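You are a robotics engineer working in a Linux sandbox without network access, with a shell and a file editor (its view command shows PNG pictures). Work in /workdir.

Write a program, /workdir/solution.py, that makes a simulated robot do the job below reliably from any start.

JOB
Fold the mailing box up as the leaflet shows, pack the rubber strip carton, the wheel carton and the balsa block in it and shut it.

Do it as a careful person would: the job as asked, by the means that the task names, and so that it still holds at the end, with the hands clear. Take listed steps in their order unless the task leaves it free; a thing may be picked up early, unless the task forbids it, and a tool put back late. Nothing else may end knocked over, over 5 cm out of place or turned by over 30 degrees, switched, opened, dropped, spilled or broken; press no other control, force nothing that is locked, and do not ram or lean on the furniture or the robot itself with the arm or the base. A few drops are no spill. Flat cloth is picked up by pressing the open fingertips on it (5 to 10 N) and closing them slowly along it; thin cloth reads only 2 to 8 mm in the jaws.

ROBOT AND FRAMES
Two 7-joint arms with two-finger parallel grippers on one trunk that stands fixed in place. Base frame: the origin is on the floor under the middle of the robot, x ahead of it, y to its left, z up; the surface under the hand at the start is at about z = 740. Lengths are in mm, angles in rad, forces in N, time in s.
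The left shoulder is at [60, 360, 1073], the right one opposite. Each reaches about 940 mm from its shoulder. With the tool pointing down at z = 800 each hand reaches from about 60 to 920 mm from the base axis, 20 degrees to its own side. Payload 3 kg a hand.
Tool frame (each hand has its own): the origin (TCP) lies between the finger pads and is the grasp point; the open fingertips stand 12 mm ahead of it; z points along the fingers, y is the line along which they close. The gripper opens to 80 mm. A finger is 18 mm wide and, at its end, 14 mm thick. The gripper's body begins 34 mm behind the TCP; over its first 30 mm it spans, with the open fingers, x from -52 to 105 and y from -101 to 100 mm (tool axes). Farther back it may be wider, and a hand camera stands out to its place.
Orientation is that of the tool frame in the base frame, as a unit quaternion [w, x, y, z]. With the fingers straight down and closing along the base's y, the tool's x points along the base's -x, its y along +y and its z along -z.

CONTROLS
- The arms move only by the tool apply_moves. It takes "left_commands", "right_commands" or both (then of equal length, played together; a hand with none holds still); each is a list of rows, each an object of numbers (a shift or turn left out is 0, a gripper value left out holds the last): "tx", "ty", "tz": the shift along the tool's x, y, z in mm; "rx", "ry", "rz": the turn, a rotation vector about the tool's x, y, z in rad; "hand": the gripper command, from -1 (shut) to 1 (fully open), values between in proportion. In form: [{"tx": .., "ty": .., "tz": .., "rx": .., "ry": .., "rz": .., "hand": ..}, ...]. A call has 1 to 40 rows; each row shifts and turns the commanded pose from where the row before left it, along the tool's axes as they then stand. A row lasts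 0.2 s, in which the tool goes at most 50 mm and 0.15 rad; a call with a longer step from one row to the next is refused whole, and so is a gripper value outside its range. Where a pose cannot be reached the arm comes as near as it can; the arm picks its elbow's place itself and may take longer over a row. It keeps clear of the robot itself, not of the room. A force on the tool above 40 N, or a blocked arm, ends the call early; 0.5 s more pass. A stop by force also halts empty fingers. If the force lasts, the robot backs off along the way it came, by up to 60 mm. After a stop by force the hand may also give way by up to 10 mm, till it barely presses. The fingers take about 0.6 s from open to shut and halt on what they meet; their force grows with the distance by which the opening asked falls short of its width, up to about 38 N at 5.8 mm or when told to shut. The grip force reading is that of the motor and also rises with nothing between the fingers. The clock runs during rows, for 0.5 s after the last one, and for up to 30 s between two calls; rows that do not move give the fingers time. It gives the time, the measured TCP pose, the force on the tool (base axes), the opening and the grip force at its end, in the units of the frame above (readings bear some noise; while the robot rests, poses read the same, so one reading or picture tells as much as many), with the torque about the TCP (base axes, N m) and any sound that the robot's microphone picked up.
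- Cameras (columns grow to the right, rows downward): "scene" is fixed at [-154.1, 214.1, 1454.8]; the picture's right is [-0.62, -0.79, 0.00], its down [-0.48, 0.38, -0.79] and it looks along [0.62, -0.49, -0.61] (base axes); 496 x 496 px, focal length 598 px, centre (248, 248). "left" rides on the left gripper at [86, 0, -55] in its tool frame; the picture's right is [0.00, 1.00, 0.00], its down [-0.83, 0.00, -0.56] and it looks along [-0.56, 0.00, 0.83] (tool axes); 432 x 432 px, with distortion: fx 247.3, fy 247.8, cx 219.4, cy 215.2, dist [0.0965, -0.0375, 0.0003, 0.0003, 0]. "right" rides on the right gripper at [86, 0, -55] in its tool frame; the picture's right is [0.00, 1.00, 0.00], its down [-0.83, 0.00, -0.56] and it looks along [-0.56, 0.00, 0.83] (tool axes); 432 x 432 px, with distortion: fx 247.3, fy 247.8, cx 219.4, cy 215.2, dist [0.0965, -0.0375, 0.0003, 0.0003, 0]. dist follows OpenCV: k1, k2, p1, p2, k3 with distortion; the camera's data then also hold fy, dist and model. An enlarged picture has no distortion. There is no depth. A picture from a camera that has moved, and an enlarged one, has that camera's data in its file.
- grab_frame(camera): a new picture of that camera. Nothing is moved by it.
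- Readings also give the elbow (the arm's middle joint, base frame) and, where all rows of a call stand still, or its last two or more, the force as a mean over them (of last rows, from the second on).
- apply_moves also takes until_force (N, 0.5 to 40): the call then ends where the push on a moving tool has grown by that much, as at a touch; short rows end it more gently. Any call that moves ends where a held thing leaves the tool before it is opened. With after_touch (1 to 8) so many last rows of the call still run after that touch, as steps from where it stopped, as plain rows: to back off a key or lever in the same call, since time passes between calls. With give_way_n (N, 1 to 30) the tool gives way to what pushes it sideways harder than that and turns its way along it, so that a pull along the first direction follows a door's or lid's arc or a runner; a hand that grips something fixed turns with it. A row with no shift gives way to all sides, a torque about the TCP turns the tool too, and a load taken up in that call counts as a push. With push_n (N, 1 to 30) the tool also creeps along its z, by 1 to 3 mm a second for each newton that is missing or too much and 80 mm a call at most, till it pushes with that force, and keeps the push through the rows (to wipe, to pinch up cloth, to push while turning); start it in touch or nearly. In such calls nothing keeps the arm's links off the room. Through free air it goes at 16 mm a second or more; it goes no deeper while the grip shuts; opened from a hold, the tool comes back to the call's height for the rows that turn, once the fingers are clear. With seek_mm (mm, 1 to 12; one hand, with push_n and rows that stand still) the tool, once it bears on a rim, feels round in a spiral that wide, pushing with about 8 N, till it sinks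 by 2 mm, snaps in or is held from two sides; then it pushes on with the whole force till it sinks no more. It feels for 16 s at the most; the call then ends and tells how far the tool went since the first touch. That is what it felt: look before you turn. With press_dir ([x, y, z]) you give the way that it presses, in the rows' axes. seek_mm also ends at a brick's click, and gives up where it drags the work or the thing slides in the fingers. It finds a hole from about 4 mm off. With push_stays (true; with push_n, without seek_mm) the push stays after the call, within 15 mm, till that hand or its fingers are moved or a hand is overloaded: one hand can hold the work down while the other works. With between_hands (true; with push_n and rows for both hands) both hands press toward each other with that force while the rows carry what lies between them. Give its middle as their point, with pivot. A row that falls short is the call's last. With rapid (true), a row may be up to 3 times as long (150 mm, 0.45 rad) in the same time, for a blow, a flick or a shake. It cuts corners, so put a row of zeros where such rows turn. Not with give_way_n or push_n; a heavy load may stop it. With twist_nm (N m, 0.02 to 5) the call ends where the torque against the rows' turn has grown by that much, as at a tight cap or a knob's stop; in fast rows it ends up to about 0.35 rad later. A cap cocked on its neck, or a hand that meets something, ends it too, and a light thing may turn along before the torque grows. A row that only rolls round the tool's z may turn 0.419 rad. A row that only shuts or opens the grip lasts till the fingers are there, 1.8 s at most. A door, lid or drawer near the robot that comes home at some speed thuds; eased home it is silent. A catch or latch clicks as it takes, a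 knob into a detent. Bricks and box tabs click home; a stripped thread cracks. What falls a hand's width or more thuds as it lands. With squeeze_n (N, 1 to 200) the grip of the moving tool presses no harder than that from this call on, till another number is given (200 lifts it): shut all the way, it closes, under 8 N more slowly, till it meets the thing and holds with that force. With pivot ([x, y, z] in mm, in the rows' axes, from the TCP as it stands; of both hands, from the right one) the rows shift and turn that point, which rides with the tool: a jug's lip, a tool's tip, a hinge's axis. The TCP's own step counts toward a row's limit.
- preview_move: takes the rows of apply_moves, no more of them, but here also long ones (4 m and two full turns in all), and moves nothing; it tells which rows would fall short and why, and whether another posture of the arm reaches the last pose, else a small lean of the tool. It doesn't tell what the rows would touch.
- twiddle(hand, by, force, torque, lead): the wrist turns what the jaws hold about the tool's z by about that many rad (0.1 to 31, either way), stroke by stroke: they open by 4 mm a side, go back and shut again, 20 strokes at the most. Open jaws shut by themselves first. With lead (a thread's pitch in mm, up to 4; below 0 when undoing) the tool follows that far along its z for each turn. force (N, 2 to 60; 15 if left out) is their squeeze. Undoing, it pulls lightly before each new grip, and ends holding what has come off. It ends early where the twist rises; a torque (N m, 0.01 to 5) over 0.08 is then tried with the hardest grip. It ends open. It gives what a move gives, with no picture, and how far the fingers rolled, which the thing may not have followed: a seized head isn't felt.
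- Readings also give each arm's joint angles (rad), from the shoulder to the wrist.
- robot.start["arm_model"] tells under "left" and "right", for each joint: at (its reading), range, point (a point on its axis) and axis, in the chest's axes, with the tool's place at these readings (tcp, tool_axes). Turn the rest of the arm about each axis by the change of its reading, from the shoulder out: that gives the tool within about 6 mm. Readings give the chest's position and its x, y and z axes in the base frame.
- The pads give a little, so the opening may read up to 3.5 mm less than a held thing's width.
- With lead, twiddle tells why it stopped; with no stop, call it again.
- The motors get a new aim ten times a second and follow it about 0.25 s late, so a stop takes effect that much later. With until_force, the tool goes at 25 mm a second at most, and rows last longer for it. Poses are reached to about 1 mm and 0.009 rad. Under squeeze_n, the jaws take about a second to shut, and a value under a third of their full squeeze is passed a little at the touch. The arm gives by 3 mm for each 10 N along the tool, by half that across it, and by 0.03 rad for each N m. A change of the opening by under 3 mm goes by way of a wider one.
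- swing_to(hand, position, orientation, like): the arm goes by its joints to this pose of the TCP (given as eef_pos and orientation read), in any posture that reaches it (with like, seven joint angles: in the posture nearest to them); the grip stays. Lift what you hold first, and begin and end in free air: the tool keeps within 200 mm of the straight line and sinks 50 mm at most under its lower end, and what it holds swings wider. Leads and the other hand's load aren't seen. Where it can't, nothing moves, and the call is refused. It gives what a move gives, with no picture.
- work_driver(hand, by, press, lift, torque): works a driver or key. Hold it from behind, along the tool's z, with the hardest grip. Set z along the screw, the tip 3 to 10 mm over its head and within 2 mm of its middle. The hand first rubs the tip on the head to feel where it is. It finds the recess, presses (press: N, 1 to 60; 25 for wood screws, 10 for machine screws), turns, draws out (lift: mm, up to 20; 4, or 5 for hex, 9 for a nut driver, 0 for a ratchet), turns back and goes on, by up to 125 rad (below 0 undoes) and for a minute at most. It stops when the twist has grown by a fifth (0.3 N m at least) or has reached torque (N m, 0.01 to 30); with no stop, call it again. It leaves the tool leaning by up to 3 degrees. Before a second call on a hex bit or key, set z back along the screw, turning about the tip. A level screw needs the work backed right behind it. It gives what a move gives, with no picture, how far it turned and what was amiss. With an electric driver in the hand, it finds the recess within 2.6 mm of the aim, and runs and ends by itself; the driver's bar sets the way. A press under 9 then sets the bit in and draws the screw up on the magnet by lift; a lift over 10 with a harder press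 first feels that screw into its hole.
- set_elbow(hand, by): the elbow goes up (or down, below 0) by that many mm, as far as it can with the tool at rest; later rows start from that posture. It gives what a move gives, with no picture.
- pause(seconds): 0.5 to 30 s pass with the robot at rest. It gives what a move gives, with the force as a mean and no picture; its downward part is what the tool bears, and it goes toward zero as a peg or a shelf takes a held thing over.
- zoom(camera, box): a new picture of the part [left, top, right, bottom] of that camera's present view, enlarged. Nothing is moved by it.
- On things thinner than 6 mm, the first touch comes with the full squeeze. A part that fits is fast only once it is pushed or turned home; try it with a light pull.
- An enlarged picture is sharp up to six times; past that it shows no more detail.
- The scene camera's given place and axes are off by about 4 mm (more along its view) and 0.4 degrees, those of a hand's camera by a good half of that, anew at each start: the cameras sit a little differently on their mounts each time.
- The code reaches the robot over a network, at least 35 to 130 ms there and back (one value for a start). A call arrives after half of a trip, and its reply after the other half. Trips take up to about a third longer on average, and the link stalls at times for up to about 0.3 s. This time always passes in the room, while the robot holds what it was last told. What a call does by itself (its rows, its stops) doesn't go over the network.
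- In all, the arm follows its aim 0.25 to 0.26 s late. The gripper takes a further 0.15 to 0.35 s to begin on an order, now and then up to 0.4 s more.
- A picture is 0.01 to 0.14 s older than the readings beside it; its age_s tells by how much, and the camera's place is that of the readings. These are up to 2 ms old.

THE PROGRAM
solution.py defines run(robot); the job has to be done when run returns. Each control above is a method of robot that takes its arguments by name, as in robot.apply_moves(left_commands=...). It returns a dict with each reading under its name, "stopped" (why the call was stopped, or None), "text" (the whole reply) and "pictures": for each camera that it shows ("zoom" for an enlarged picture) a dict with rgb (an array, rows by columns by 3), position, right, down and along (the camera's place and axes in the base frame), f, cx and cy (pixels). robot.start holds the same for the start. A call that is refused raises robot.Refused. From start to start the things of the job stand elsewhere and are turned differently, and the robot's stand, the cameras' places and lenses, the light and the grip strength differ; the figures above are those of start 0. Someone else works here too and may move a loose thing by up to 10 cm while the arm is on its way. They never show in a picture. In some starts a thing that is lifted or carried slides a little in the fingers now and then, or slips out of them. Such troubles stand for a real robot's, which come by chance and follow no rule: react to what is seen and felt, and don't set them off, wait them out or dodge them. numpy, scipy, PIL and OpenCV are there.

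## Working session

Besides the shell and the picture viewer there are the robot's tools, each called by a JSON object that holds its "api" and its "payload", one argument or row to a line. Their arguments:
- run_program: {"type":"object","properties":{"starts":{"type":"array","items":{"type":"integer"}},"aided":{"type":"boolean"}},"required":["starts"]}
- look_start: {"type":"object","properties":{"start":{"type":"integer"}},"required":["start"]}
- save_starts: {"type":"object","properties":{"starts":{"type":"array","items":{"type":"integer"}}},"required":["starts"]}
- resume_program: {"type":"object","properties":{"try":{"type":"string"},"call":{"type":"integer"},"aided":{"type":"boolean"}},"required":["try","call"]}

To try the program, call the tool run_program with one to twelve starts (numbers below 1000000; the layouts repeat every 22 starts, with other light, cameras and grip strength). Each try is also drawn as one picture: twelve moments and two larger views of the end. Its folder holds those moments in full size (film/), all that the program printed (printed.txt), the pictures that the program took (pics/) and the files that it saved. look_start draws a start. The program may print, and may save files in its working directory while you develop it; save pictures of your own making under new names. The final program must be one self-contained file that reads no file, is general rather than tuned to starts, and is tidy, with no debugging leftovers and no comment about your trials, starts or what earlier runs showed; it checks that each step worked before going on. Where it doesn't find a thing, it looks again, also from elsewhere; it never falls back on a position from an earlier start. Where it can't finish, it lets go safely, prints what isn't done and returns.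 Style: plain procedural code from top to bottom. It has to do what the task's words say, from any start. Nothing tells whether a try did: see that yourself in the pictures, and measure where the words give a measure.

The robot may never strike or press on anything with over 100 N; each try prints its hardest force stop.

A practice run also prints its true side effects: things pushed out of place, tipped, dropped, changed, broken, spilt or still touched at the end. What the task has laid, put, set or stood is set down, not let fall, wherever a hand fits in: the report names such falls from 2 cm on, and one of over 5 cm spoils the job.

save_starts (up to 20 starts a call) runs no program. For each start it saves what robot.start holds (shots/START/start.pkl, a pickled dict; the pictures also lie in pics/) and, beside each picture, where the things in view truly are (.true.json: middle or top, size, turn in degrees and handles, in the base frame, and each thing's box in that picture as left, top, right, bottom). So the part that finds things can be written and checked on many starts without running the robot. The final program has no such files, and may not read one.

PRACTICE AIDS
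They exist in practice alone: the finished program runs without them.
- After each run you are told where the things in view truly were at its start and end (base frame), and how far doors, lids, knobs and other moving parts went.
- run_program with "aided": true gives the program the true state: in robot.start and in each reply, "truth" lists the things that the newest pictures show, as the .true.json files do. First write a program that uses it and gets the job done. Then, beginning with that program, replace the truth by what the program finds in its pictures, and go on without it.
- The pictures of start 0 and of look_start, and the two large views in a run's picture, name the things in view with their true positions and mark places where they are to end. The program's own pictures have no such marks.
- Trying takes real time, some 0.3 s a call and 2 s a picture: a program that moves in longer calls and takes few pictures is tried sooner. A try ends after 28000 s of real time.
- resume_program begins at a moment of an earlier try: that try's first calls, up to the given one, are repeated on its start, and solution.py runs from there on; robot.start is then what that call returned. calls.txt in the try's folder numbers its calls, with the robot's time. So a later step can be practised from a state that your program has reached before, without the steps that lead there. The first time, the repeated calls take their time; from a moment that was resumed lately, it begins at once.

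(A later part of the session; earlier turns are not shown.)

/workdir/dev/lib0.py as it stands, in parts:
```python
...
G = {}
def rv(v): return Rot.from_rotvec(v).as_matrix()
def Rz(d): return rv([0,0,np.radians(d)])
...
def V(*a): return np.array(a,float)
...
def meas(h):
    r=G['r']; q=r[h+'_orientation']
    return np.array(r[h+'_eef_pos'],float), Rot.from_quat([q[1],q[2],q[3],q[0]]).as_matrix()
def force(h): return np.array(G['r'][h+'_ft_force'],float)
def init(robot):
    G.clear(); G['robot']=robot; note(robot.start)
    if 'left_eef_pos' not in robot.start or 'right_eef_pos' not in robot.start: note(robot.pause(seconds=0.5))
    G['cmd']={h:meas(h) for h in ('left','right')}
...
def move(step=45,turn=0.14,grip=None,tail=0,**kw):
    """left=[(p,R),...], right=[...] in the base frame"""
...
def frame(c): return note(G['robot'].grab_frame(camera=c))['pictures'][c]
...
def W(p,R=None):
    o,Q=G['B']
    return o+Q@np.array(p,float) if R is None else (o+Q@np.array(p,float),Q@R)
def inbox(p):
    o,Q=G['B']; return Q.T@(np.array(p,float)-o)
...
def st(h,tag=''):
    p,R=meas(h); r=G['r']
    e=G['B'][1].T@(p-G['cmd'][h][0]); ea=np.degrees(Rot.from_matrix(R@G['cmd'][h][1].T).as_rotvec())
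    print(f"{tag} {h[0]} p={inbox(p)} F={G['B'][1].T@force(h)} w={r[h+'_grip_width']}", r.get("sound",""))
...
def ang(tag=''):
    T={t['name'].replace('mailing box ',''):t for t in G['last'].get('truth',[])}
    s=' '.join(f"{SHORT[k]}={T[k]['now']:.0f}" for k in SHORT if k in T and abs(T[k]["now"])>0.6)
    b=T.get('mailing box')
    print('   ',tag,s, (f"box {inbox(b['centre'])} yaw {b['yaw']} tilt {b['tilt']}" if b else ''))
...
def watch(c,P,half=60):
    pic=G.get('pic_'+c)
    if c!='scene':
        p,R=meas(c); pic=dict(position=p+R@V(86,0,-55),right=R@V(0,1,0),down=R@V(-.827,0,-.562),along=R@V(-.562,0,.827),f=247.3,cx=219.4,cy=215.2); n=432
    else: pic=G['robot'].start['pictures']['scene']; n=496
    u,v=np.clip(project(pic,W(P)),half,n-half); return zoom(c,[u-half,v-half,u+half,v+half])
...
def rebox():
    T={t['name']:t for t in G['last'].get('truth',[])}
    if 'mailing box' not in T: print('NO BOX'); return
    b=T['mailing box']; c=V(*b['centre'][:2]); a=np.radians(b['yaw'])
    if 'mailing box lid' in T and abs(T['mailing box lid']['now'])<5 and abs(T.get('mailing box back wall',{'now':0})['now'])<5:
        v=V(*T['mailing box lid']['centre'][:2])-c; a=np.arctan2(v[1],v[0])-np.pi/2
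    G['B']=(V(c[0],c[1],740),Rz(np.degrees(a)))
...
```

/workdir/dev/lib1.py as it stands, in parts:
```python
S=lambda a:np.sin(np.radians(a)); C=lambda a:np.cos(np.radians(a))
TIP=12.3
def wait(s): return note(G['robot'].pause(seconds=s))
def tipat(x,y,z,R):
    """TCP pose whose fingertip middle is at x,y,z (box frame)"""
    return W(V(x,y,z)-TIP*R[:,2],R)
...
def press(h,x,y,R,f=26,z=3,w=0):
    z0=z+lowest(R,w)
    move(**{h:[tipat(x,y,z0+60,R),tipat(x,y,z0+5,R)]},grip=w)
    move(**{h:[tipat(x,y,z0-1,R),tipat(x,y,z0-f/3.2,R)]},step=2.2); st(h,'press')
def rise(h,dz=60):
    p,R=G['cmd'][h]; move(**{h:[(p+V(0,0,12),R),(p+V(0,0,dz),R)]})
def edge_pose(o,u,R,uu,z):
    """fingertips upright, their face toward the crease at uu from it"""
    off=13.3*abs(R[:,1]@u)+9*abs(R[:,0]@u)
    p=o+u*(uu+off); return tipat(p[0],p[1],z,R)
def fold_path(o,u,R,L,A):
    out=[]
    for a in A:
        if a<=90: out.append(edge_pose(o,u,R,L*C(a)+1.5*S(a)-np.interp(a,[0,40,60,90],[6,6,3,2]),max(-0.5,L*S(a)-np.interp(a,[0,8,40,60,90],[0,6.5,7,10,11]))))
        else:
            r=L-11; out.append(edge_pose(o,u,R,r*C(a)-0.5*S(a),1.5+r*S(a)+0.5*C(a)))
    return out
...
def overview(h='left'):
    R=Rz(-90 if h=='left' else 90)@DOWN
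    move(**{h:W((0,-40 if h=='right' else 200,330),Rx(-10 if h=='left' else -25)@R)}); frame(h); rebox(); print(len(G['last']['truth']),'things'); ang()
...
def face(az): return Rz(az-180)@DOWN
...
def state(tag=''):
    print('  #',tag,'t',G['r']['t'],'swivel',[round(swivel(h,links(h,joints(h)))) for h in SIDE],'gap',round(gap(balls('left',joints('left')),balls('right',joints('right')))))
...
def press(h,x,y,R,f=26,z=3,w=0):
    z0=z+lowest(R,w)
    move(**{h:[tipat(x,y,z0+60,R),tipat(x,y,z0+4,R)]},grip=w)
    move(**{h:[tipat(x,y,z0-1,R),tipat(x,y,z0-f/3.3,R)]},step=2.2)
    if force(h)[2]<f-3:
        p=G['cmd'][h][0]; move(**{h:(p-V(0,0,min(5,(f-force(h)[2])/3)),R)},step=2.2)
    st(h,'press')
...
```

View /workdir/start0/pics/000_scene.png

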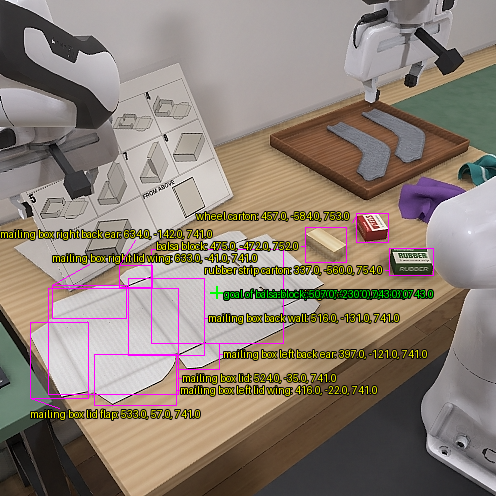

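```bash
cd /workdir; for i in 009 010 011 012 013 014 015 016; do echo == $i; cat runs/${i}_*/printed.txt | cut -c1-120 | grep -v '^ *$' | head -44; done 2>/dev/null | head -230
```

```text
== 009
 r p=[-153.9  -39.7   12.3] F=[-10.6  -2.8   4.6] w=0.0 
      box [0. 0. 1.] yaw -6.0 tilt 0
6 r p=[-151.7  -40.8   15.4] F=[-5.7  0.  -0.8] w=0.0 
     LS=4 box [2.  0.2 1. ] yaw -5.0 tilt 0
12 r p=[-151.3  -41.5   20. ] F=[-4.   2.8 -2.3] w=0.0 
     LS=8 RBE=1 BW=1 box [2.  0.2 2. ] yaw -5.0 tilt 1
20 r p=[-150.3  -41.4   24.4] F=[-6.3 -0.  -2.2] w=0.0 
     LS=11 LBE=1 RBE=2 BW=2 box [3.  0.3 4. ] yaw -5.0 tilt 2
30 r p=[-148.6  -41.2   31.3] F=[-9.2 -1.4 -2. ] w=0.0 
     LS=15 LBE=2 RBE=3 BW=3 box [3.  0.3 6. ] yaw -5.0 tilt 3
45 r p=[-139.4  -41.1   42.2] F=[-6.8 -2.  -0.1] w=0.0 
     LS=39 LBE=1 RBE=2 box [4.  0.4 1. ] yaw -5.0 tilt 0
-125 r p=[-126.4  -41.2   43.7] F=[ 0.1 -0.3 -1.6] w=0.0 
     LS=14 LBE=1 RBE=2 box [4.  0.4 1. ] yaw -5.0 tilt 0
-115 r p=[-116.3  -39.9   43.2] F=[-1.2  0.2 -0.2] w=0.0 
     LS=14 LBE=1 RBE=2 box [4.  0.4 1. ] yaw -5.0 tilt 0
-135 r p=[-137.4  -40.3   43.9] F=[-0.5 -0.1  0.6] w=0.0 
     LS=14 LBE=1 RBE=2 box [4.  0.4 1. ] yaw -5.0 tilt 0
-160 r p=[-162.4  -39.6   44.3] F=[-0.5  0.3  1. ] w=0.0 
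     LS=14 LBE=1 RBE=2 box [4.  0.4 1. ] yaw -5.0 tilt 0
-105 r p=[-107.4  -39.9   43.3] F=[-0.6 -0.2 -0.1] w=0.0 
     LS=14 LBE=1 RBE=2 box [4.  0.4 1. ] yaw -5.0 tilt 0
-150 r p=[-152.5  -40.5   43.4] F=[ 0.1 -0.4  0.1] w=0.0 
     LS=14 LBE=1 RBE=2 box [4.  0.4 1. ] yaw -5.0 tilt 0
-95 r p=[-97.5 -40.5  43.8] F=[-0.9  0.8 -0.1] w=0.0 
     LS=14 LBE=1 RBE=2 box [4.  0.4 1. ] yaw -5.0 tilt 0
-150 r p=[-152.5  -39.9   43.9] F=[-0.5 -0.2 -0.6] w=0.0 
     LS=14 LBE=1 RBE=2 box [3.  0.3 1. ] yaw -5.0 tilt 0
-85 r p=[-87.5 -40.3  43.6] F=[-0.2  0.4  0.3] w=0.0 
     LS=14 LBE=1 RBE=2 box [3.  0.3 1. ] yaw -5.0 tilt 0
-140 r p=[-141.2  -40.4   43. ] F=[-0.7 -0.1 -0.1] w=0.0 
     LS=14 LBE=1 RBE=2 box [3.  0.3 1. ] yaw -5.0 tilt 0
     LS=14 LBE=1 RBE=2 box [3.  0.3 1. ] yaw -5.0 tilt 0
     LS=14 LBE=1 RBE=2 box [3.  0.3 1. ] yaw -5.0 tilt 0
== 010
down l p=[-107.     0.1   13.8] F=[-3.5  1.8 14.4] w=80.1 
sq l p=[-109.3   -0.3   13.8] F=[-9.5  1.6 15.5] w=61.2 
      box [2.  0.2 1. ] yaw -6.0 tilt 0
  stopped: stopped in row 2 (left hand): the force on the tool passed its limit at 40 N (the readings are from after the
4 l p=[-108.7    0.1   14.6] F=[0.6 0.3 1.1] w=61.0 
      box [8.  0.8 1. ] yaw -5.0 tilt 0
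10 l p=[-99.1  -0.9  21.1] F=[-4.3  0.9 10.2] w=59.2 
      box [11.9  1.2  1. ] yaw -5.0 tilt 0
18 l p=[-94.8  -0.9  26.6] F=[-4.2 -0.3  8.8] w=59.1 
      box [12.9  1.3  1. ] yaw -5.0 tilt 0
26 l p=[-88.9  -1.2  31.6] F=[-4.8  1.3  9.6] w=58.6 
      box [15.   0.5  1. ] yaw -5.0 tilt 0
33 l p=[-82.8  -1.2  35. ] F=[-6.3 -0.6 14.8] w=57.8 
      box [17.   0.7  1. ] yaw -5.0 tilt 0
    rest  box [17.   0.7  1. ] yaw -5.0 tilt 0
      box [17.   0.7  1. ] yaw -5.0 tilt 0
pinch l p=[-95.8  -0.8  16.5] F=[0.5 0.4 0.5] w=0.0 
      box [17.   0.7  1. ] yaw -5.0 tilt 0
    rest  box [17.   0.7  1. ] yaw -5.0 tilt 0
pinch l p=[-96.3  -1.4  37.6] F=[ 0.6  0.1 -0.2] w=0.0 
      box [17.   0.7  1. ] yaw -5.0 tilt 0
15 l p=[-87.3  -0.8  36.1] F=[-0.6  0.2 -0.6] w=0.0 
      box [17.   0.7  1. ] yaw -5.0 tilt 0
    rest  box [17.   0.7  1. ] yaw -5.0 tilt 0
25 l p=[-80.4  -0.8  34.1] F=[-0.2 -1.3 -0.3] w=0.3 
      box [17.   0.7  1. ] yaw -5.0 tilt 0
    rest  box [17.   0.7  1. ] yaw -5.0 tilt 0
33 l p=[-76.2  -0.1  31.4] F=[ 0.  -0.5 -0.3] w=0.0 
      box [17.   0.7  1. ] yaw -5.0 tilt 0
    rest  box [17.   0.7  1. ] yaw -5.0 tilt 0
    later  box [17.   0.7  1. ] yaw -5.0 tilt 0
== 011
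down l p=[-113.2    0.2   13.9] F=[-3.6  2.1 13.9] w=64.9 
sq l p=[-112.2    0.2   14. ] F=[-1.8  1.5 13.6] w=54.1 
      box [3.  0.3 1. ] yaw -5.0 tilt 0
9.9 0.2 [0.279, 0.419, 0.073, 2.599, -0.429, 0.096, -0.89] [-0.02, -0.01, 0.06]
1 l p=[-111.6    0.    15.3] F=[-0.9  2.2  8. ] w=54.4 
    10.9 gf 0.1  box [3.  0.3 1. ] yaw -5.0 tilt 0
4 l p=[-111.1   -0.2   17. ] F=[-1.1  2.5  5.4] w=54.7 
    12.0 gf 0.0  box [3.  0.3 1. ] yaw -5.0 tilt 0
10 l p=[-109.2   -0.6   21.1] F=[-1.1  0.4  8.3] w=54.5 
    13.5 gf 0.0  box [3.  0.3 1. ] yaw -5.0 tilt 0
18 l p=[-105.4   -0.9   26.4] F=[-3.2  1.3  7.2] w=53.6 
    15.1 gf 0.1  box [ 4.1 -0.6  1. ] yaw -5.0 tilt 0
26 l p=[-100.6   -0.7   30.4] F=[-4.4  1.2 11.4] w=52.9 
    16.6 gf 0.0  box [ 4.1 -0.6  1. ] yaw -5.0 tilt 0
33 l p=[-96.   -0.6  33.6] F=[-4.6 -2.3 13.3] w=52.5 
    18.2 gf 0.0  box [ 5.1 -0.5  1. ] yaw -5.0 tilt 0
    rest  box [12.   0.2  1. ] yaw -5.0 tilt 0
down l p=[-92.9 209.7  13.7] F=[-3.1  0.2 11.4] w=58.1 
sq l p=[-93.5 210.2  13.8] F=[-4.8  0.2 13.6] w=40.7 
     LW=1 box [15.1 -0.5  2. ] yaw -6.0 tilt 0
32.7 10.0 [-0.237, 0.419, 0.096, 2.606, -0.321, 0.082, -1.497] [0.01, -0.23, 0.0]
1 l p=[-96.3 210.2  15.1] F=[ 3.2 -1.7  5.7] w=8.4 
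    34.9 gf 1.1  box [13.   0.3  2. ] yaw -5.0 tilt 0
4 l p=[-95.7 210.   15.6] F=[ 0.7 -0.7  6.4] w=0.2 
    35.9 gf 17.9  box [11.   0.1  2. ] yaw -5.0 tilt 0
10 l p=[-94.5 209.6  17.3] F=[ 1.  -0.8  0.9] w=0.2 
    37.3 gf 17.9  box [11.   0.1  2. ] yaw -5.0 tilt 0
18 l p=[-91.9 209.8  21.3] F=[-0.5 -0.2  0. ] w=0.2 
    38.8 gf 18.0  box [11.   0.1  2. ] yaw -5.0 tilt 0
26 l p=[-87.3 209.6  24.5] F=[-0.7  0.1 -0.4] w=0.2 
    40.4 gf 17.4  box [11.   0.1  2. ] yaw -5.0 tilt 0
33 l p=[-83.2 209.7  26.3] F=[-0.  -1.  -0.1] w=0.2 
    41.9 gf 18.2  box [11.   0.1  2. ] yaw -5.0 tilt 0
    rest  box [11.   0.1  2. ] yaw -5.0 tilt 0
== 012
nudge l p=[-104.1   -0.4   16.5] F=[-0.2  0.2  1. ] w=70.1 
      box [4.  0.4 2. ] yaw -5.0 tilt 0
down l p=[-103.5   -0.6   13.9] F=[-7.1  1.3 19.8] w=68.7 
[-0.02, -0.29, 0.06] -1.7797516307206935
sq l p=[-103.2   -0.6   13.9] F=[-4.9 -0.5 19.4] w=68.6 
    16.3 gf 7.2 [-0.06, -0.23, -0.01]  box [4.  0.4 1. ] yaw -5.0 tilt 0
1 l p=[-102.7   -0.6   14.6] F=[-4.3  1.3 17.4] w=68.5 
    17.8 gf 6.6 -0.4 LS=2 box [4.  0.4 1. ] yaw -5.0 tilt 0
4 l p=[-102.1   -0.8   16.7] F=[-1.4  2.  16.6] w=67.8 
    19.8 gf 6.5 2.3 LS=6 box [4.  0.4 1. ] yaw -5.0 tilt 0
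10 l p=[-97.7  -1.3  19.6] F=[ 4.7 -0.4 11.6] w=47.3 
    22.0 gf 0.9 8.6  box [-2.9 -1.3  1. ] yaw -6.0 tilt 0
18 l p=[-96.5  -1.   21.6] F=[-0.4  2.2  5.4] w=18.3 
    24.0 gf 0.0 17.5  box [-14.9  -1.5   1. ] yaw -7.0 tilt 0
26 l p=[-90.5  -0.4  23.7] F=[ 0.2 -0.3  1.1] w=0.0 
    25.5 gf 0.0 26.2  box [-16.9  -1.7   2. ] yaw -7.0 tilt 0
33 l p=[-84.2  -0.8  26.2] F=[ 0.2 -0.2  0.7] w=0.0 
    27.1 gf 0.0 32.9  box [-16.9  -1.7   2. ] yaw -7.0 tilt 0
    rest  box [-16.9  -1.7   1. ] yaw -7.0 tilt 0
nudge l p=[-113.2  208.2   16.2] F=[-0.5  0.9  1.5] w=63.0 
      box [-16.9  -1.7   2. ] yaw -7.0 tilt 0
down l p=[-113.3  207.7   13.8] F=[-5.2 -1.3 15.7] w=61.7 
[-0.08, -0.46, -0.06] -1.788824849528589
sq l p=[-112.1  208.1   13.7] F=[-2.2 -0.9 14.7] w=58.6 
    41.7 gf 7.7 [-0.03, -0.35, 0.0]  box [-16.9  -1.7   2. ] yaw -7.0 tilt 0
1 l p=[-111.9  208.3   14.5] F=[-4.1 -2.5 18. ] w=58.6 
    43.6 gf 9.4 -0.7 LW=2 box [-16.9  -1.7   2. ] yaw -7.0 tilt 0
4 l p=[-111.1  208.    16.4] F=[-4.9  0.8 16.7] w=58.1 
    45.3 gf 8.8 2.7 LW=8 box [-16.9  -1.7   2. ] yaw -7.0 tilt 0
10 l p=[-106.2  207.9   19.1] F=[ 3.9  1.  10.1] w=34.8 
    47.2 gf 1.1 8.8  box [-22.   -1.2   2. ] yaw -6.0 tilt 0
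18 l p=[-105.2  208.    20. ] F=[0.2 0.2 0.3] w=0.0 
    48.8 gf 0.1 18.0  box [-29.1  -0.8   2. ] yaw -5.0 tilt 0
26 l p=[-99.6 208.2  22.3] F=[0.6 0.1 0.5] w=0.1 
    50.3 gf 0.0 26.1  box [-29.1  -0.8   2. ] yaw -5.0 tilt 0
33 l p=[-93.7 208.5  24.5] F=[-0.8 -0.2  2.5] w=0.1 
    51.9 gf 0.0 32.8  box [-29.1  -0.8   2. ] yaw -5.0 tilt 0
    rest  box [-29.1  -0.8   2. ] yaw -5.0 tilt 0
nudge l p=[ -30.8 -130.2   18.3] F=[-6.9 -0.1 16.4] w=68.9 
      box [-28.5   4.2   1. ] yaw -5.0 tilt 0
down l p=[ -30.5 -129.8   14.9] F=[-4.8  3.6 16.5] w=68.1 
[-0.47, 0.15, -0.16] -0.22636358793873196
sq l p=[ -29.8 -132.9   15.3] F=[-2.5 -2.6 14.9] w=0.0 
    67.3 gf 0.9 [-0.07, 0.08, 0.01]  box [-27.   19.5   2. ] yaw -5.0 tilt 0
== 013
      box [4.  0.4 2. ] yaw -5.0 tilt 0
down l p=[-102.1   -0.4   13.9] F=[-9.   2.1 24.2] w=69.3 
sq l p=[-101.1   -0.4   13.8] F=[-6.9  3.1 21.7] w=68.2 
    16.4 gf 12.6  box [6.  0.6 1. ] yaw -5.0 tilt 0
  stopped: stopped in row 2 (left hand): the force on the tool passed its limit at 40 N (the readings are from after the
8 l p=[-102.    -0.4   14.5] F=[-2.4 -0.6  0. ] w=68.5 
    17.3 gf 0.0 -1.8  box [10. -0.  1.] yaw -5.0 tilt 0
16 l p=[-84.   -1.3  23.8] F=[-9.3  0.4 25. ] w=64.4 
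    19.6 gf 0.1 14.1  box [18.1 -0.2  1. ] yaw -5.0 tilt 0
24 l p=[-77.5  -1.6  29.2] F=[-11.2   0.   26.6] w=63.6 
    21.0 gf 0.0 22.4  box [20.1 -0.   1. ] yaw -5.0 tilt 0
33 l p=[-69.4  -1.4  34.3] F=[-14.3   0.4  33.1] w=61.5 
    22.6 gf 0.2 31.6  box [22.1  0.2  1. ] yaw -4.0 tilt 0
    rest  box [27.   1.6  1. ] yaw -4.0 tilt 0
      box [27.   1.6  1. ] yaw -4.0 tilt 0
down l p=[  23.3 -118.8   56.1] F=[0.  0.7 0. ] w=69.9 
sq l p=[  23.1 -118.9   56.2] F=[ 0.4 -0.3  0. ] w=0.0 
    36.7 gf 18.1  box [27.   1.6  1. ] yaw -4.0 tilt 0
8 l p=[  23.2 -109.8   62.5] F=[-1.2  0.2  0.5] w=0.0 
    38.4 gf 18.2 8.1  box [27.   1.6  1. ] yaw -4.0 tilt 0
16 l p=[  24.3 -103.2   67.9] F=[-0.9  0.2  0.3] w=0.0 
    39.8 gf 17.8 15.9  box [27.   1.6  1. ] yaw -4.0 tilt 0
24 l p=[ 25.3 -96.4  72.1] F=[ 1.2 -0.3  0.4] w=0.0 
    41.1 gf 18.1 24.3  box [27.   1.6  1. ] yaw -4.0 tilt 0
33 l p=[ 25.5 -87.3  76.2] F=[ 0.1 -0.2 -0.3] w=0.0 
    42.7 gf 18.0 33.1  box [27.   1.6  1. ] yaw -4.0 tilt 0
    rest  box [27.   1.6  1. ] yaw -4.0 tilt 0
== 014
edge r p=[-105.3  -53.8   15. ] F=[-8.6 -1.6  9.5] w=69.9 
10 r p=[-99.7 -55.4  19.2] F=[-0.4  0.1  0.5] w=70.5 
      box [2.  0.2 1. ] yaw -5.0 tilt 0
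25 r p=[-97.8 -55.8  29.3] F=[ 0.1 -0.3 -1. ] w=70.5 
      box [2.  0.2 1. ] yaw -5.0 tilt 0
45 r p=[-90.7 -55.2  35.9] F=[ 0.1 -1.1  0.5] w=70.5 
      box [2.  0.2 1. ] yaw -5.0 tilt 0
65 r p=[-79.4 -55.2  33.8] F=[ 0.  -0.5 -0.4] w=70.5 
      box [2.  0.2 1. ] yaw -5.0 tilt 0
    lifted  box [2.  0.2 1. ] yaw -5.0 tilt 0
pinch r p=[-95.   -1.3  25.5] F=[-0.7  0.3  0.6] w=0.0 
      box [0. 0. 1.] yaw -5.0 tilt 0
    rest  box [0. 0. 1.] yaw -5.0 tilt 0
    rest after 10 s  box [0. 0. 1.] yaw -5.0 tilt 0
12 r p=[-88.1   0.1  35.1] F=[ 0.9 -0.1  0.3] w=0.1 
      box [0. 0. 1.] yaw -5.0 tilt 0
    rest  box [0. 0. 1.] yaw -5.0 tilt 0
24 r p=[-81.1  -0.2  32.9] F=[-0.2  0.1 -0.6] w=0.0 
      box [0. 0. 1.] yaw -5.0 tilt 0
    rest  box [0. 0. 1.] yaw -5.0 tilt 0
33 r p=[-76.2  -0.   31.3] F=[ 0.5 -1.2  1.3] w=0.2 
      box [0. 0. 1.] yaw -5.0 tilt 0
    rest  box [8.9 1.9 1. ] yaw -5.0 tilt 0
    later  box [10.9  1.1  2. ] yaw -5.0 tilt 0
== 015
edge r p=[-154.7  -55.5   12.3] F=[-9.6 -4.3  6.5] w=0.1 
10 r p=[-150.8  -56.3   17.4] F=[-5.4 -0.8 -1.6] w=0.1 
     LS=6 box [2.  0.2 1. ] yaw -5.0 tilt 0
25 r p=[-149.3  -56.2   26.4] F=[-5.5 -0.4 -2.6] w=0.1 
     LS=17 box [3.  0.3 1. ] yaw -5.0 tilt 0
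45 r p=[-144.   -56.4   34.8] F=[-10.9  -4.1  -0.8] w=0.1 
     LS=28 box [4.  0.4 1. ] yaw -5.0 tilt 0
65 r p=[-127.3  -55.1   34.8] F=[-0.5 -0.  -0.5] w=0.1 
     LS=8 box [3.9 1.4 1. ] yaw -5.0 tilt 0
    lifted LS=8 box [3.9 1.4 1. ] yaw -5.0 tilt 0
pinch r p=[-94.8  -1.9  25.3] F=[ 0.5 -0.7  0.4] w=0.1 
     LS=8 box [0. 0. 1.] yaw -5.0 tilt 0
    rest LS=8 box [0. 0. 1.] yaw -5.0 tilt 0
    rest after 10 s LS=8 box [0. 0. 1.] yaw -5.0 tilt 0
12 r p=[-86.9  -0.5  35.1] F=[-0.3 -0.4  0.3] w=0.1 
     LS=8 box [0. 0. 1.] yaw -5.0 tilt 0
    rest LS=8 box [0. 0. 1.] yaw -5.0 tilt 0
24 r p=[-81.7  -0.6  33.1] F=[ 1.   0.7 -0.2] w=0.0 
     LS=8 box [0. 0. 1.] yaw -5.0 tilt 0
    rest LS=8 box [0. 0. 1.] yaw -5.0 tilt 0
33 r p=[-76.   -0.3  30.3] F=[ 0.5 -0.7 -0.5] w=0.0 
     LS=8 box [0. 0. 1.] yaw -5.0 tilt 0
    rest LS=8 box [8.8 2.8 1. ] yaw -4.0 tilt 0
    later LS=8 box [10.9  1.9  1. ] yaw -4.0 tilt 0
== 016
edge r p=[-152.4  -54.9   12.4] F=[-11.2  -2.5   5. ] w=0.1 
up r p=[-144.1  -56.3   33. ] F=[-10.5  -1.7   0.1] w=0.1 
     LS=27 box [4.  0.4 1. ] yaw -5.0 tilt 0
    rest LS=7 box [4.  0.4 1. ] yaw -5.0 tilt 0
```

```bash
cd /workdir; for i in 016 017 018 019 023; do echo == $i; cat runs/${i}_*/printed.txt | cut -c1-130 | grep -E 'LS=|RS=|E=' | head -32; done 2>/dev/null | head -130; cat dev/e5.py
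```

```text
== 016
     LS=27 box [4.  0.4 1. ] yaw -5.0 tilt 0
    rest LS=7 box [4.  0.4 1. ] yaw -5.0 tilt 0
     LS=7 box [4.  0.4 1. ] yaw -5.0 tilt 0
     LS=34 box [4.  0.4 1. ] yaw -5.0 tilt 0
     LS=51 box [4.  0.4 1. ] yaw -5.0 tilt 0
    rest LS=22 box [4.  0.4 1. ] yaw -5.0 tilt 0
     LS=84 box [4.  0.4 1. ] yaw -5.0 tilt 0
    rest LS=41 box [4.  0.4 1. ] yaw -5.0 tilt 0
     LS=84 box [4.  0.4 1. ] yaw -5.0 tilt 0
     LS=84 box [4.  0.4 1. ] yaw -5.0 tilt 0
    rest LS=48 box [4.  0.4 1. ] yaw -5.0 tilt 0
     LS=93 box [4.9 1.5 1. ] yaw -4.0 tilt 0
    rest LS=50 box [4.9 1.5 1. ] yaw -4.0 tilt 0
     LS=110 box [6.7 3.7 1. ] yaw -3.0 tilt 0
    rest LS=117 box [6.7 3.7 1. ] yaw -3.0 tilt 0
     LS=136 LFE=-2 LBE=-2 box [6.7 3.7 1. ] yaw -3.0 tilt 0
    rest LS=117 LFE=-1 LBE=-1 box [6.7 3.7 1. ] yaw -3.0 tilt 0
     LS=137 LFE=-3 LBE=-3 box [6.7 3.7 1. ] yaw -3.0 tilt 0
     LS=137 LFE=-6 LBE=-6 box [6.7 3.7 1. ] yaw -3.0 tilt 0
    rest LS=118 LFE=-1 LBE=-1 box [6.7 3.7 1. ] yaw -3.0 tilt 0
    later LS=118 LFE=-1 LBE=-1 box [6.7 3.7 1. ] yaw -3.0 tilt 0
== 017
     LS=44 RBE=1 box [6.6 4.6 1. ] yaw -4.0 tilt 0
     LS=53 RBE=1 box [6.6 4.6 2. ] yaw -4.0 tilt 0
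     LS=66 RBE=1 box [6.6 4.6 2. ] yaw -4.0 tilt 0
     LS=72 RBE=1 box [6.6 4.6 2. ] yaw -4.0 tilt 0
     LS=77 RBE=1 box [6.6 4.6 2. ] yaw -4.0 tilt 0
== 018
== 019
     LS=28 box [4.  1.1 1. ] yaw -1.0 tilt 0
    rest LS=8 box [4.  0.1 1. ] yaw -1.0 tilt 0
     LS=47 box [5.  0.2 1. ] yaw -1.0 tilt 0
    rest LS=19 box [4.  0.1 1. ] yaw -1.0 tilt 0
     LS=19 box [0. 0. 1.] yaw -1.0 tilt 0
    rest LS=19 box [0. 0. 1.] yaw -1.0 tilt 0
     LS=19 box [0. 0. 1.] yaw -1.0 tilt 0
    rest LS=19 box [0. 0. 1.] yaw -1.0 tilt 0
     LS=19 box [0. 0. 2.] yaw -1.0 tilt 0
    rest LS=19 box [0. 0. 2.] yaw -1.0 tilt 0
     LS=19 box [0. 0. 2.] yaw -1.0 tilt 0
    rest LS=19 box [0. 0. 2.] yaw -1.0 tilt 0
     LS=19 box [0. 0. 2.] yaw -1.0 tilt 0
    rest LS=19 box [0. 0. 2.] yaw -1.0 tilt 0
     LS=19 box [0. 0. 2.] yaw -1.0 tilt 0
    rest LS=19 box [0. 0. 2.] yaw -1.0 tilt 0
     LS=19 box [0. 0. 2.] yaw -1.0 tilt 0
     LS=19 box [0. 0. 1.] yaw -1.0 tilt 0
    rest LS=19 box [0. 0. 1.] yaw -1.0 tilt 0
     LS=19 box [0. 0. 1.] yaw -1.0 tilt 0
== 023
     LS=27 box [4.  0.4 1. ] yaw -5.0 tilt 0
    rest LS=8 box [4.  0.4 1. ] yaw -5.0 tilt 0
     LS=132 box [ 4.1 -0.6  1. ] yaw -4.0 tilt 0
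    rest LS=76 box [ 4.1 -0.6  1. ] yaw -4.0 tilt 0
     LS=90 box [-3.  -0.2  1. ] yaw -4.0 tilt 0
    moved LS=90 box [-1. -1.  2.] yaw 0.0 tilt 0
    let go LS=77 box [-1. -1.  1.] yaw 0.0 tilt 0
     LS=76 RS=32 box [-3. -2.  1.] yaw -1.0 tilt 0
    rest LS=76 RS=11 box [-3. -2.  1.] yaw -1.0 tilt 0
     LS=76 RS=135 RFE=-1 RBE=-1 box [-4. -2.  1.] yaw -2.0 tilt 0
    rest LS=76 RS=78 RFE=-1 RBE=-1 box [-4. -2.  1.] yaw -2.0 tilt 0
     LS=76 RS=80 RFE=-1 RBE=141 BW=-1 box [0. 0. 2.] yaw -2.0 tilt 0
    rest LS=76 RS=76 RFE=-1 RBE=80 box [0. 0. 2.] yaw -2.0 tilt 0
     LS=79 RS=76 LBE=142 RBE=80 box [0. 0. 2.] yaw -2.0 tilt 0
    rest LS=74 RS=76 LBE=81 RBE=80 box [0. 0. 2.] yaw -2.0 tilt 0
     LS=78 LFE=141 LBE=81 box [0. 0. 1.] yaw -2.0 tilt 0
    rest LS=73 LFE=80 LBE=81 box [0. 0. 2.] yaw -2.0 tilt 0
     RS=80 LFE=80 RFE=142 RBE=80 box [-1. -0.  1.] yaw -2.0 tilt 0
    rest RS=75 LFE=80 RFE=81 box [-1. -0.  1.] yaw -2.0 tilt 0
     LS=73 RS=75 LFE=80 RFE=81 LBE=81 RBE=80 box [0. 0. 2.] yaw -2.0 tilt 0
def run(robot):
    init(robot); G['B']=(V(555,170,740),Rz(-5.6))
    RL=Rx(-25)@Rz(-90)@DOWN; h='right'
    move(left=W((0,60,120),RL),right=W((-100,-55,130),Rz(90)@DOWN),grip=0)
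    frame('scene')
    grab_hold('left',(0,25),RL)
    o=V(-96.5,-55,0); u=V(-1,0,0)
    lift_edge(h,o,u,1,45,w=0,show=True)
    move(left=W((0,60,70),RL)); move(left=W((0,300,200),RL)); frame('scene'); rebox()
    o=V(-96.5,0,0)
    P=lambda *a,**k: fold_pose(o,u,1,*a,**k)
    move(right=P(0,(5,70)),grip=80); move(right=[P(0,(5,15)),P(0,(0,15))],step=20); grip(h,0); st(h,'pinch'); ang()
    grip(h,50); ang('rest'); grip(h,0); note(robot.pause(seconds=10)); grip(h,50); ang('rest after 10 s')
    move(right=P(0,(0,25))); grip(h,0)
    arc=lambda a,b:[P(f,(-23.5*np.sin(np.radians(f)),1.5+23.5*np.cos(np.radians(f)))) for f in np.linspace(a,b,4)]
    for top in (12,24,33):
        move(right=arc(0,top),turn=0.1); st(h,top); ang()
        grip(h,60); ang('rest')
        move(right=arc(top,0))
        if top<33: grip(h,0)
    move(right=P(0,(0,100))); note(robot.pause(seconds=10)); ang('later')
```

```bash
cd /workdir/dev; cat >> lib1.py <<'EOF'
def err(h): return G['B'][1].T@(meas(h)[0]-G['cmd'][h][0])
def fold_up(h,o,u,R,L,top=137,stay=5):
    P=lambda uu,z: edge_pose(o,u,R,uu,z)
    move(**{h:[P(L+16,70),P(L+16,4)]},grip=0); print('e',err(h))
    move(**{h:P(L+11,3)},step=3); print('e',err(h)); z0=1.2-err(h)[2]*0.7
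    move(**{h:P(L+6,z0)},step=2.5); print('e',err(h)); z0+=1.2-(inbox(meas(h)[0])[2]-TIP)
    move(**{h:P(L-4,z0)},step=2.5); st(h,'edge'); print('e',err(h))
    e=(inbox(meas(h)[0])-o)@u-(13.3*abs(R[:,1]@u)+9*abs(R[:,0]@u))-L; f=(G['B'][1].T@force(h))@u
    print('edge off by',round(e,1),'f',round(f,1)); o=o+u*e
    move(**{h:[P(L*C(a)-3.5,L*S(a)+z0) for a in (0,4,8,14,20,26,33,40)]},step=6); st(h,'up'); ang()
    move(**{h:[P(L+4,L*S(32)),P(L+6,4)]},step=12)
    move(**{h:[P(L+4,z0+1),P(L-2,z0+1)]},step=3); ang('rest')
    o=o-u*2
    move(**{h:fold_path(o,u,R,L,[a for a in (14,20,26,32,40,48,58,70,82,95,110,122,134) if a<top-3]+[top])},step=10); st(h,'top'); ang()
    for s in (stay if isinstance(stay,tuple) else (stay,)):
        move(**{h:fold_path(o,u,R,L,[a for a in (65,90,115) if a<top]+[top] if G.get('again') else [top])},step=15); G['again']=1
        wait(s); st(h,s); ang()
        move(**{h:fold_path(o,u,R,L,[a for a in (115,90,65,50) if a<top])},step=15); ang('rest')
    G['again']=0
    move(**{h:[P(L*C(45)+5,L*S(45)),P(L*C(45)+5,80)]},step=30); ang('rest')
EOF
cat > e15.py <<'EOF'
def run(robot):
    init(robot); frame('left'); rebox(); G['B']=(G['B'][0],Rz(0)); h='right'; print(G['B'][0])
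    RH=face(-90)
    move(right=tipat(25,148,110,RH),grip=80); press(h,25,148,RH,w=80); state()
    fold_up('left',V(-92,243,0),V(-1,0,0),face(90),37.5,top=142,stay=(1,5,15,30,30)); state(); st(h)
    wait(20); ang('later')
    move(left=[tipat(-120,330,90,face(90)),tipat(-35,330,90,face(90))])
    fold_up('left',V(-35,272,0),V(0,1,0),face(90),38,top=142,stay=(30,)); state()
    move(left=[tipat(-35,330,90,face(90)),tipat(140,330,90,face(90))])
    rise(h); press(h,-25,148,RH,w=80)
    fold_up('left',V(92,243,0),V(1,0,0),face(90),37.5,top=142,stay=(30,)); state()
    rise(h,100); move(right=W((0,-150,200),face(-90))); overview()
EOF
./mk lib0.py arm.py lib1.py e15.py
```

```text
(no output)
```

{"api": "resume_program", "payload": {
  "try": "036_start9",
  "call": 133,
  "aided": true
}}

```text
start 9: the program ran to its end; ended at 481 s after 67 calls; force stops 0; side effects: none; picture: runs/038_start9/film.png
truly, at the start (base frame, mm): mailing box middle [555.0, 170.0, 741.0], turned -6.0 degrees; rubber strip carton middle [435.0, -98.0, 754.0], turned -69.0 degrees; mailing box inside top [555.0, 172.0, 743.0], turned -6.0 degrees; wheel carton middle [573.0, -171.0, 753.0], turned 136.0 degrees; balsa block middle [555.0, -82.0, 752.0], turned 163.0 degrees; mailing box back wall middle [565.0, 271.0, 741.0], turned to -0.0 degrees (shut 90.0, open 0.0); mailing box lid middle [574.0, 367.0, 741.0], turned to 0.0 degrees (shut 90.0, open 0.0); mailing box right back ear middle [683.0, 259.0, 741.0], turned to 0.0 degrees (shut 90.0, open 0.0); mailing box right lid wing middle [683.0, 359.0, 741.0], turned to 0.0 degrees (shut 90.0, open 0.0); mailing box left back ear middle [446.0, 283.0, 741.0], turned to 0.0 degrees (shut 90.0,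 open 0.0); mailing box left lid wing middle [466.0, 381.0, 741.0], turned to 0.0 degrees (shut 90.0, open 0.0); polishing cloth middle [443.0, -361.0, 754.0], its own corners [[332.0, -288.0, 755.0], [358.0, -375.0, 741.0], [558.0, -382.0, 741.0], [502.0, -273.0, 741.0]], 38% lying open; mailing box lid flap middle [583.0, 459.0, 741.0], turned to 0.0 degrees (shut 90.0, open 0.0); mailing box right side middle [673.0, 158.0, 741.0], turned to 0.0 degrees (shut 90.0, open 0.0); mailing box left side middle [436.0, 182.0, 741.0], turned to 0.0 degrees (shut 90.0, open 0.0); box leaflet middle [827.0, 112.0, 873.0], turned -97.0 degrees
truly, at the end (base frame, mm): mailing box middle [509.0, -62.0, 741.0], turned 1.0 degrees; rubber strip carton middle [476.0, -29.0, 757.0], turned 1.0 degrees; mailing box inside top [509.0, -61.0, 743.0], turned 1.0 degrees; wheel carton middle [550.0, -29.0, 756.0], turned -178.0 degrees; balsa block middle [511.0, -92.0, 755.0], turned -179.0 degrees; mailing box wall top middle [510.0, -138.0, 787.0], turned to 85.9 degrees (shut 90.0, open 0.0); mailing box front wall middle [510.0, -142.0, 764.0], turned to 89.4 degrees (shut 90.0, open 0.0); mailing box inner wall middle [510.0, -134.0, 765.0], turned to 93.1 degrees (shut 90.0, open 0.0); polishing cloth middle [443.0, -361.0, 754.0], its own corners [[332.0, -288.0, 755.0], [358.0, -375.0, 741.0], [558.0, -382.0, 741.0], [502.0, -273.0, 741.0]], 38% lying open; mailing box left side middle [412.0, -64.0, 764.0], turned to 89.1 degrees (shut 90.0, open 0.0); mailing box right side middle [606.0, -60.0, 764.0], turned to 88.9 degrees (shut 90.0, open 0.0); mailing box left back ear middle [436.0, 16.0, 764.0], turned to 80.9 degrees (shut 90.0, open 0.0); mailing box right back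 ear middle [579.0, 19.0, 764.0], turned to 79.5 degrees (shut 90.0, open 0.0); mailing box lid flap middle [504.0, 211.0, 760.0], turned to 86.5 degrees (shut 90.0, open 0.0); mailing box back wall middle [507.0, 39.0, 741.0], turned to -0.0 degrees (shut 90.0, open 0.0); mailing box right lid wing middle [598.0, 141.0, 759.0], turned to 86.6 degrees (shut 90.0, open 0.0)
truly, parts that move: mailing box back wall turns from 90 (shut) to 0 (open) degrees: -0 at the start, -0.2 to -0 on the way, -0 at the end; mailing box lid turns from 90 (shut) to 0 (open) degrees: 0 at the start, 0 to 0.2 on the way, 0 at the end; mailing box right back ear turns from 90 (shut) to 0 (open) degrees: 0 at the start, 0 to 79.7 on the way, 79.5 at the end; mailing box right lid wing turns from 90 (shut) to 0 (open) degrees: 0 at the start, 0 to 144.8 on the way, 86.6 at the end; mailing box left back ear turns from 90 (shut) to 0 (open) degrees: 0 at the start, 0 to 81.2 on the way, 80.9 at the end; mailing box left lid wing turns from 90 (shut) to 0 (open) degrees: 0 at the start, 0 to 9 on the way, 9 at the end; mailing box lid flap turns from 90 (shut) to 0 (open) degrees: 0 at the start, 0 to 144.9 on the way, 86.5 at the end; mailing box right side turns from 90 (shut) to 0 (open) degrees: 0 at the start, 0 to 89 on the way, 88.9 at the end
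rest LS=90 RS=89 LBE=81 RBE=80 WT=86 IW=93 LW=9 box [3. 1. 1.] yaw -1.0 tilt 0
  gap 17
30 l p=[-80.5 242.7  30.6] F=[-0.5  0.2  0.6] w=0.0 
     LS=89 RS=89 LBE=81 RBE=80 WT=86 IW=93 LW=9 box [3. 1. 1.] yaw -1.0 tilt 0
  gap 22
    rest LS=89 RS=89 LBE=81 RBE=80 WT=86 IW=93 LW=9 box [3. 1. 1.] yaw -1.0 tilt 0
    rest LS=89 RS=89 LBE=81 RBE=80 WT=86 IW=93 LW=9 box [3. 1. 1.] yaw -1.0 tilt 0
  #  t 350.3 swivel [40, 26] gap 54
 r p=[ 28.6 149.7  14.8] F=[ 3.3 -1.9 17.5] w=79.3 
    later LS=89 RS=89 LBE=81 RBE=80 WT=86 IW=93 LW=9 box [3. 1. 1.] yaw -1.0 tilt 0
e [-1.4 -0.4  1.4]
e [-0.4  0.   1.6]
e [ 0.8 -0.1  0.6]
edge l p=[-35.3 318.5  13.3] F=[-2.7 11.7  2.2] w=0.0 
e [-0.3  3.5  0.4]
edge off by -0.5 f 11.7
up l p=[-34.5 305.   38.6] F=[-0.7  0.7 -0.2] w=0.0 
     LS=89 RS=89 LBE=81 RBE=80 WT=86 IW=93 LW=9 FL=6 box [3. 0. 2.] yaw 0.0 tilt 0
    rest LS=89 RS=89 LBE=81 RBE=80 WT=86 IW=93 LW=9 FL=6 box [3. 0. 1.] yaw 0.0 tilt 0
top l p=[-34.2 257.1  30.8] F=[0.6 3.1 3. ] w=0.0 
     LS=89 RS=89 LBE=81 RBE=80 WT=86 IW=93 LW=9 FL=144 box [ 5. -3.  1.] yaw 0.0 tilt 0
30 l p=[-34.4 257.2  30.5] F=[0.7 2.7 1. ] w=0.0 
     LS=89 RS=89 LBE=81 RBE=80 WT=86 IW=93 LW=9 FL=145 box [ 5. -2.  1.] yaw 0.0 tilt 0
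    rest LS=89 RS=89 LBE=81 RBE=80 WT=86 IW=93 LW=9 FL=87 box [ 5. -2.  1.] yaw 0.0 tilt 0
    rest LS=89 RS=89 LBE=81 RBE=80 WT=86 IW=93 LW=9 FL=87 box [ 5. -2.  1.] yaw 0.0 tilt 0
  #  t 419.6 swivel [46, 26] gap 75
press r p=[-23.2 148.7  15. ] F=[-5.3 -5.3 25. ] w=79.0 
e [-0.6 -0.9  0.4]
e [ 0.4 -0.6 -0.2]
e [ 0.  -0.3  0.5]
edge l p=[143.4 244.7  14.4] F=[10.3  0.6 -0.7] w=0.0 
e [4.6 1.7 1.4]
edge off by 0.6 f 10.3
up l p=[134.4 245.   37.4] F=[ 7.7  0.6 -0.1] w=0.0 
     LS=89 RS=89 LBE=81 RBE=80 IW=93 LW=9 RW=39 FL=87 box [6. 1. 2.] yaw 1.0 tilt 0
    rest LS=89 RS=89 LBE=81 RBE=80 IW=93 LW=9 RW=15 FL=87 box [6. 1. 2.] yaw 1.0 tilt 0
  gap 17
top l p=[ 83.8 242.6  31.5] F=[ 4.6 -1.3  0.5] w=0.0 
     LS=89 RS=89 LBE=81 RBE=80 WT=86 IW=93 LW=9 RW=144 FL=87 box [6. 1. 2.] yaw 1.0 tilt 0
  gap 17
30 l p=[ 83.3 243.   31.6] F=[3.5 0.2 2.4] w=0.0 
     LS=89 RS=89 LBE=81 RBE=80 WT=86 IW=93 LW=9 RW=145 FL=86 box [6. 1. 2.] yaw 1.0 tilt 0
  gap 21
    rest LS=89 RS=89 LBE=81 RBE=80 IW=93 LW=9 RW=87 FL=86 box [6. 1. 2.] yaw 1.0 tilt 0
    rest LS=89 RS=89 LBE=81 RBE=80 IW=93 LW=9 RW=87 FL=86 box [6. 1. 2.] yaw 1.0 tilt 0
  #  t 476.1 swivel [52, 25] gap 39
16 things
     LS=89 RS=89 LFE=90 LBE=81 RBE=80 FW=89 WT=86 IW=93 FL=86 box [0. 0. 1.] yaw 1.0 tilt 0
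```

```bash
cd /workdir/dev; ./p 40
```

```text
[503. -63. 740.]
press r p=[ 25.3 149.   15. ] F=[-6.  -8.  22.6] w=79.5 
  #  t 236.9 swivel [43, 26] gap 51
e [-1.4  1.   0.8]
e [0.5 1.  0.4]
e [-0.5  0.3  0.6]
edge l p=[-141.2  243.6   13.7] F=[-7.7  2.6  2.8] w=0.0 
e [-2.4  0.6  0.8]
edge off by -1.6 f 7.7
up l p=[-128.7  243.7   36.8] F=[-1.4 -0.1 -1.1] w=0.0 
     LBE=81 RBE=80 LW=1 box [2. 2. 2.] yaw 0.0 tilt 0
    rest LBE=81 RBE=80 LW=1 box [2. 2. 2.] yaw 0.0 tilt 0
  gap 17
top l p=[-79.6 242.6  29.7] F=[ 0.1 -0.6  0.2] w=0.0 
     LBE=81 RBE=80 LW=9 box [3. 1. 1.] yaw -1.0 tilt 0
  gap 18
1 l p=[-79.6 242.7  29.8] F=[ 0.1 -0.2 -0.4] w=0.0 
     LBE=81 RBE=80 LW=9 box [3. 1. 1.] yaw -1.0 tilt 0
  gap 23
    rest LBE=81 RBE=80 LW=9 box [3. 1. 1.] yaw -1.0 tilt 0
  gap 18
5 l p=[-80.  242.9  30. ] F=[ 0.9 -0.1 -0.3] w=0.0 
     LBE=81 RBE=80 LW=9 box [3. 1. 1.] yaw -1.0 tilt 0
  gap 22
    rest LBE=81 RBE=80 LW=9 box [3. 1. 1.] yaw -1.0 tilt 0
  gap 18
15 l p=[-80.3 243.9  30.5] F=[0.8 0.6 1. ] w=0.0 
     LBE=81 RBE=80 LW=9 box [3. 1. 1.] yaw -1.0 tilt 0
  gap 22
    rest LBE=81 RBE=80 LW=9 box [3. 1. 1.] yaw -1.0 tilt 0
  gap 18
30 l p=[-79.7 243.6  30.5] F=[ 0.5 -0.6 -0.9] w=0.0 
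     LBE=81 RBE=80 LW=9 box [3. 1. 1.] yaw -1.0 tilt 0
  gap 22
    rest LBE=81 RBE=80 LW=9 box [3. 1. 1.] yaw -1.0 tilt 0
  gap 17
30 l p=[-80.5 242.7  30.6] F=[-0.5  0.2  0.6] w=0.0 
     LBE=81 RBE=80 LW=9 box [3. 1. 1.] yaw -1.0 tilt 0
  gap 22
    rest LBE=81 RBE=80 LW=9 box [3. 1. 1.] yaw -1.0 tilt 0
```

```bash
cd /workdir/dev; cat > e16.py <<'EOF'
def now(k):
    T={t['name'].replace('mailing box ',''):t for t in G['last'].get('truth',[])}
    return T[k]['now'] if k in T else None, inbox(T['mailing box']['centre'])[:2] if 'mailing box' in T else None
def trial(h,o,u,R,L,w,tilt,down,pen,name):
    ax=np.cross(V(0,0,1),u); R=rv(ax*np.radians(tilt))@R
    d=R[:,1]*np.sign(R[:,1]@u)
    if w: P=lambda uu,z: tipat(*(o+u*uu+V(0,0,z+13.3*S(abs(tilt)))-d*w/2),R)
    else: P=lambda uu,z: edge_pose(o,u,R,uu,z)
    zt=lambda: inbox(meas(h)[0])[2]-inbox(P(0,0)[0])[2]
    ut=lambda: (inbox(meas(h)[0])-inbox(P(0,0)[0]))@u
    f=lambda: (round((G['B'][1].T@force(h))@u,1),round(force(h)[2],1))
    move(**{h:[P(L+12,30),P(L+12,4)]},grip=w,tail=3)
    move(**{h:P(L+8,2)},step=3); z0=1.0-(zt()-2)
    move(**{h:P(L-2,z0)},step=2.5); print(name,'touch u',round(ut()-L,1),'z',round(zt(),1),f())
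    e=ut()
    if down:
        move(**{h:P(e-1,z0-down)},step=1.5); print('    down u',round(ut()-L,1),'z',round(zt(),1),f())
    move(**{h:P(e-pen,z0-down)},step=2); print('    push u',round(ut()-L,1),'z',round(zt(),1),f())
    move(**{h:[P(e-L+L*C(a)-pen,L*S(a)+z0) for a in (0,4,8,12,17)]},step=6); print('    up z',round(zt(),1),f(),now('left lid wing'))
    move(**{h:[P(e-pen,6),P(e+3,4),P(e+8,30)]},step=4)
def run(robot):
    init(robot); frame('left'); rebox(); G['B']=(G['B'][0],Rz(0)); h='right'; print(G['B'][0])
    RH=face(-90)
    move(right=tipat(25,148,110,RH),grip=80); press(h,25,148,RH,w=80); state()
    move(left=tipat(-150,243,120,face(90))); frame('left')
    o=V(-92,235,0); u=V(-1,0,0)
    for R,w,tilt,down,pen,name in ((face(90),0,0,0,3.5,'base'),(face(90),0,0,0,6,'pen6'),(face(90),0,0,2,3.5,'down'),(face(90),0,0,2,6,'down pen6'),
        (face(90),70,3,0,3.5,'pad'),(face(90),70,3,2,3.5,'pad down'),(face(90),70,3,2,6,'pad down pen6'),
        (face(135),0,0,2,4.5,'corner down'),(face(180),0,0,0,4.5,'side'),(face(180),0,0,2,4.5,'side down')):
        trial('left',o,u,R,37.5,w,tilt,down,pen,name)
    watch('left',(-150,235,30),70)
EOF
./mk lib0.py arm.py lib1.py e16.py
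```

```text
(no output)
```

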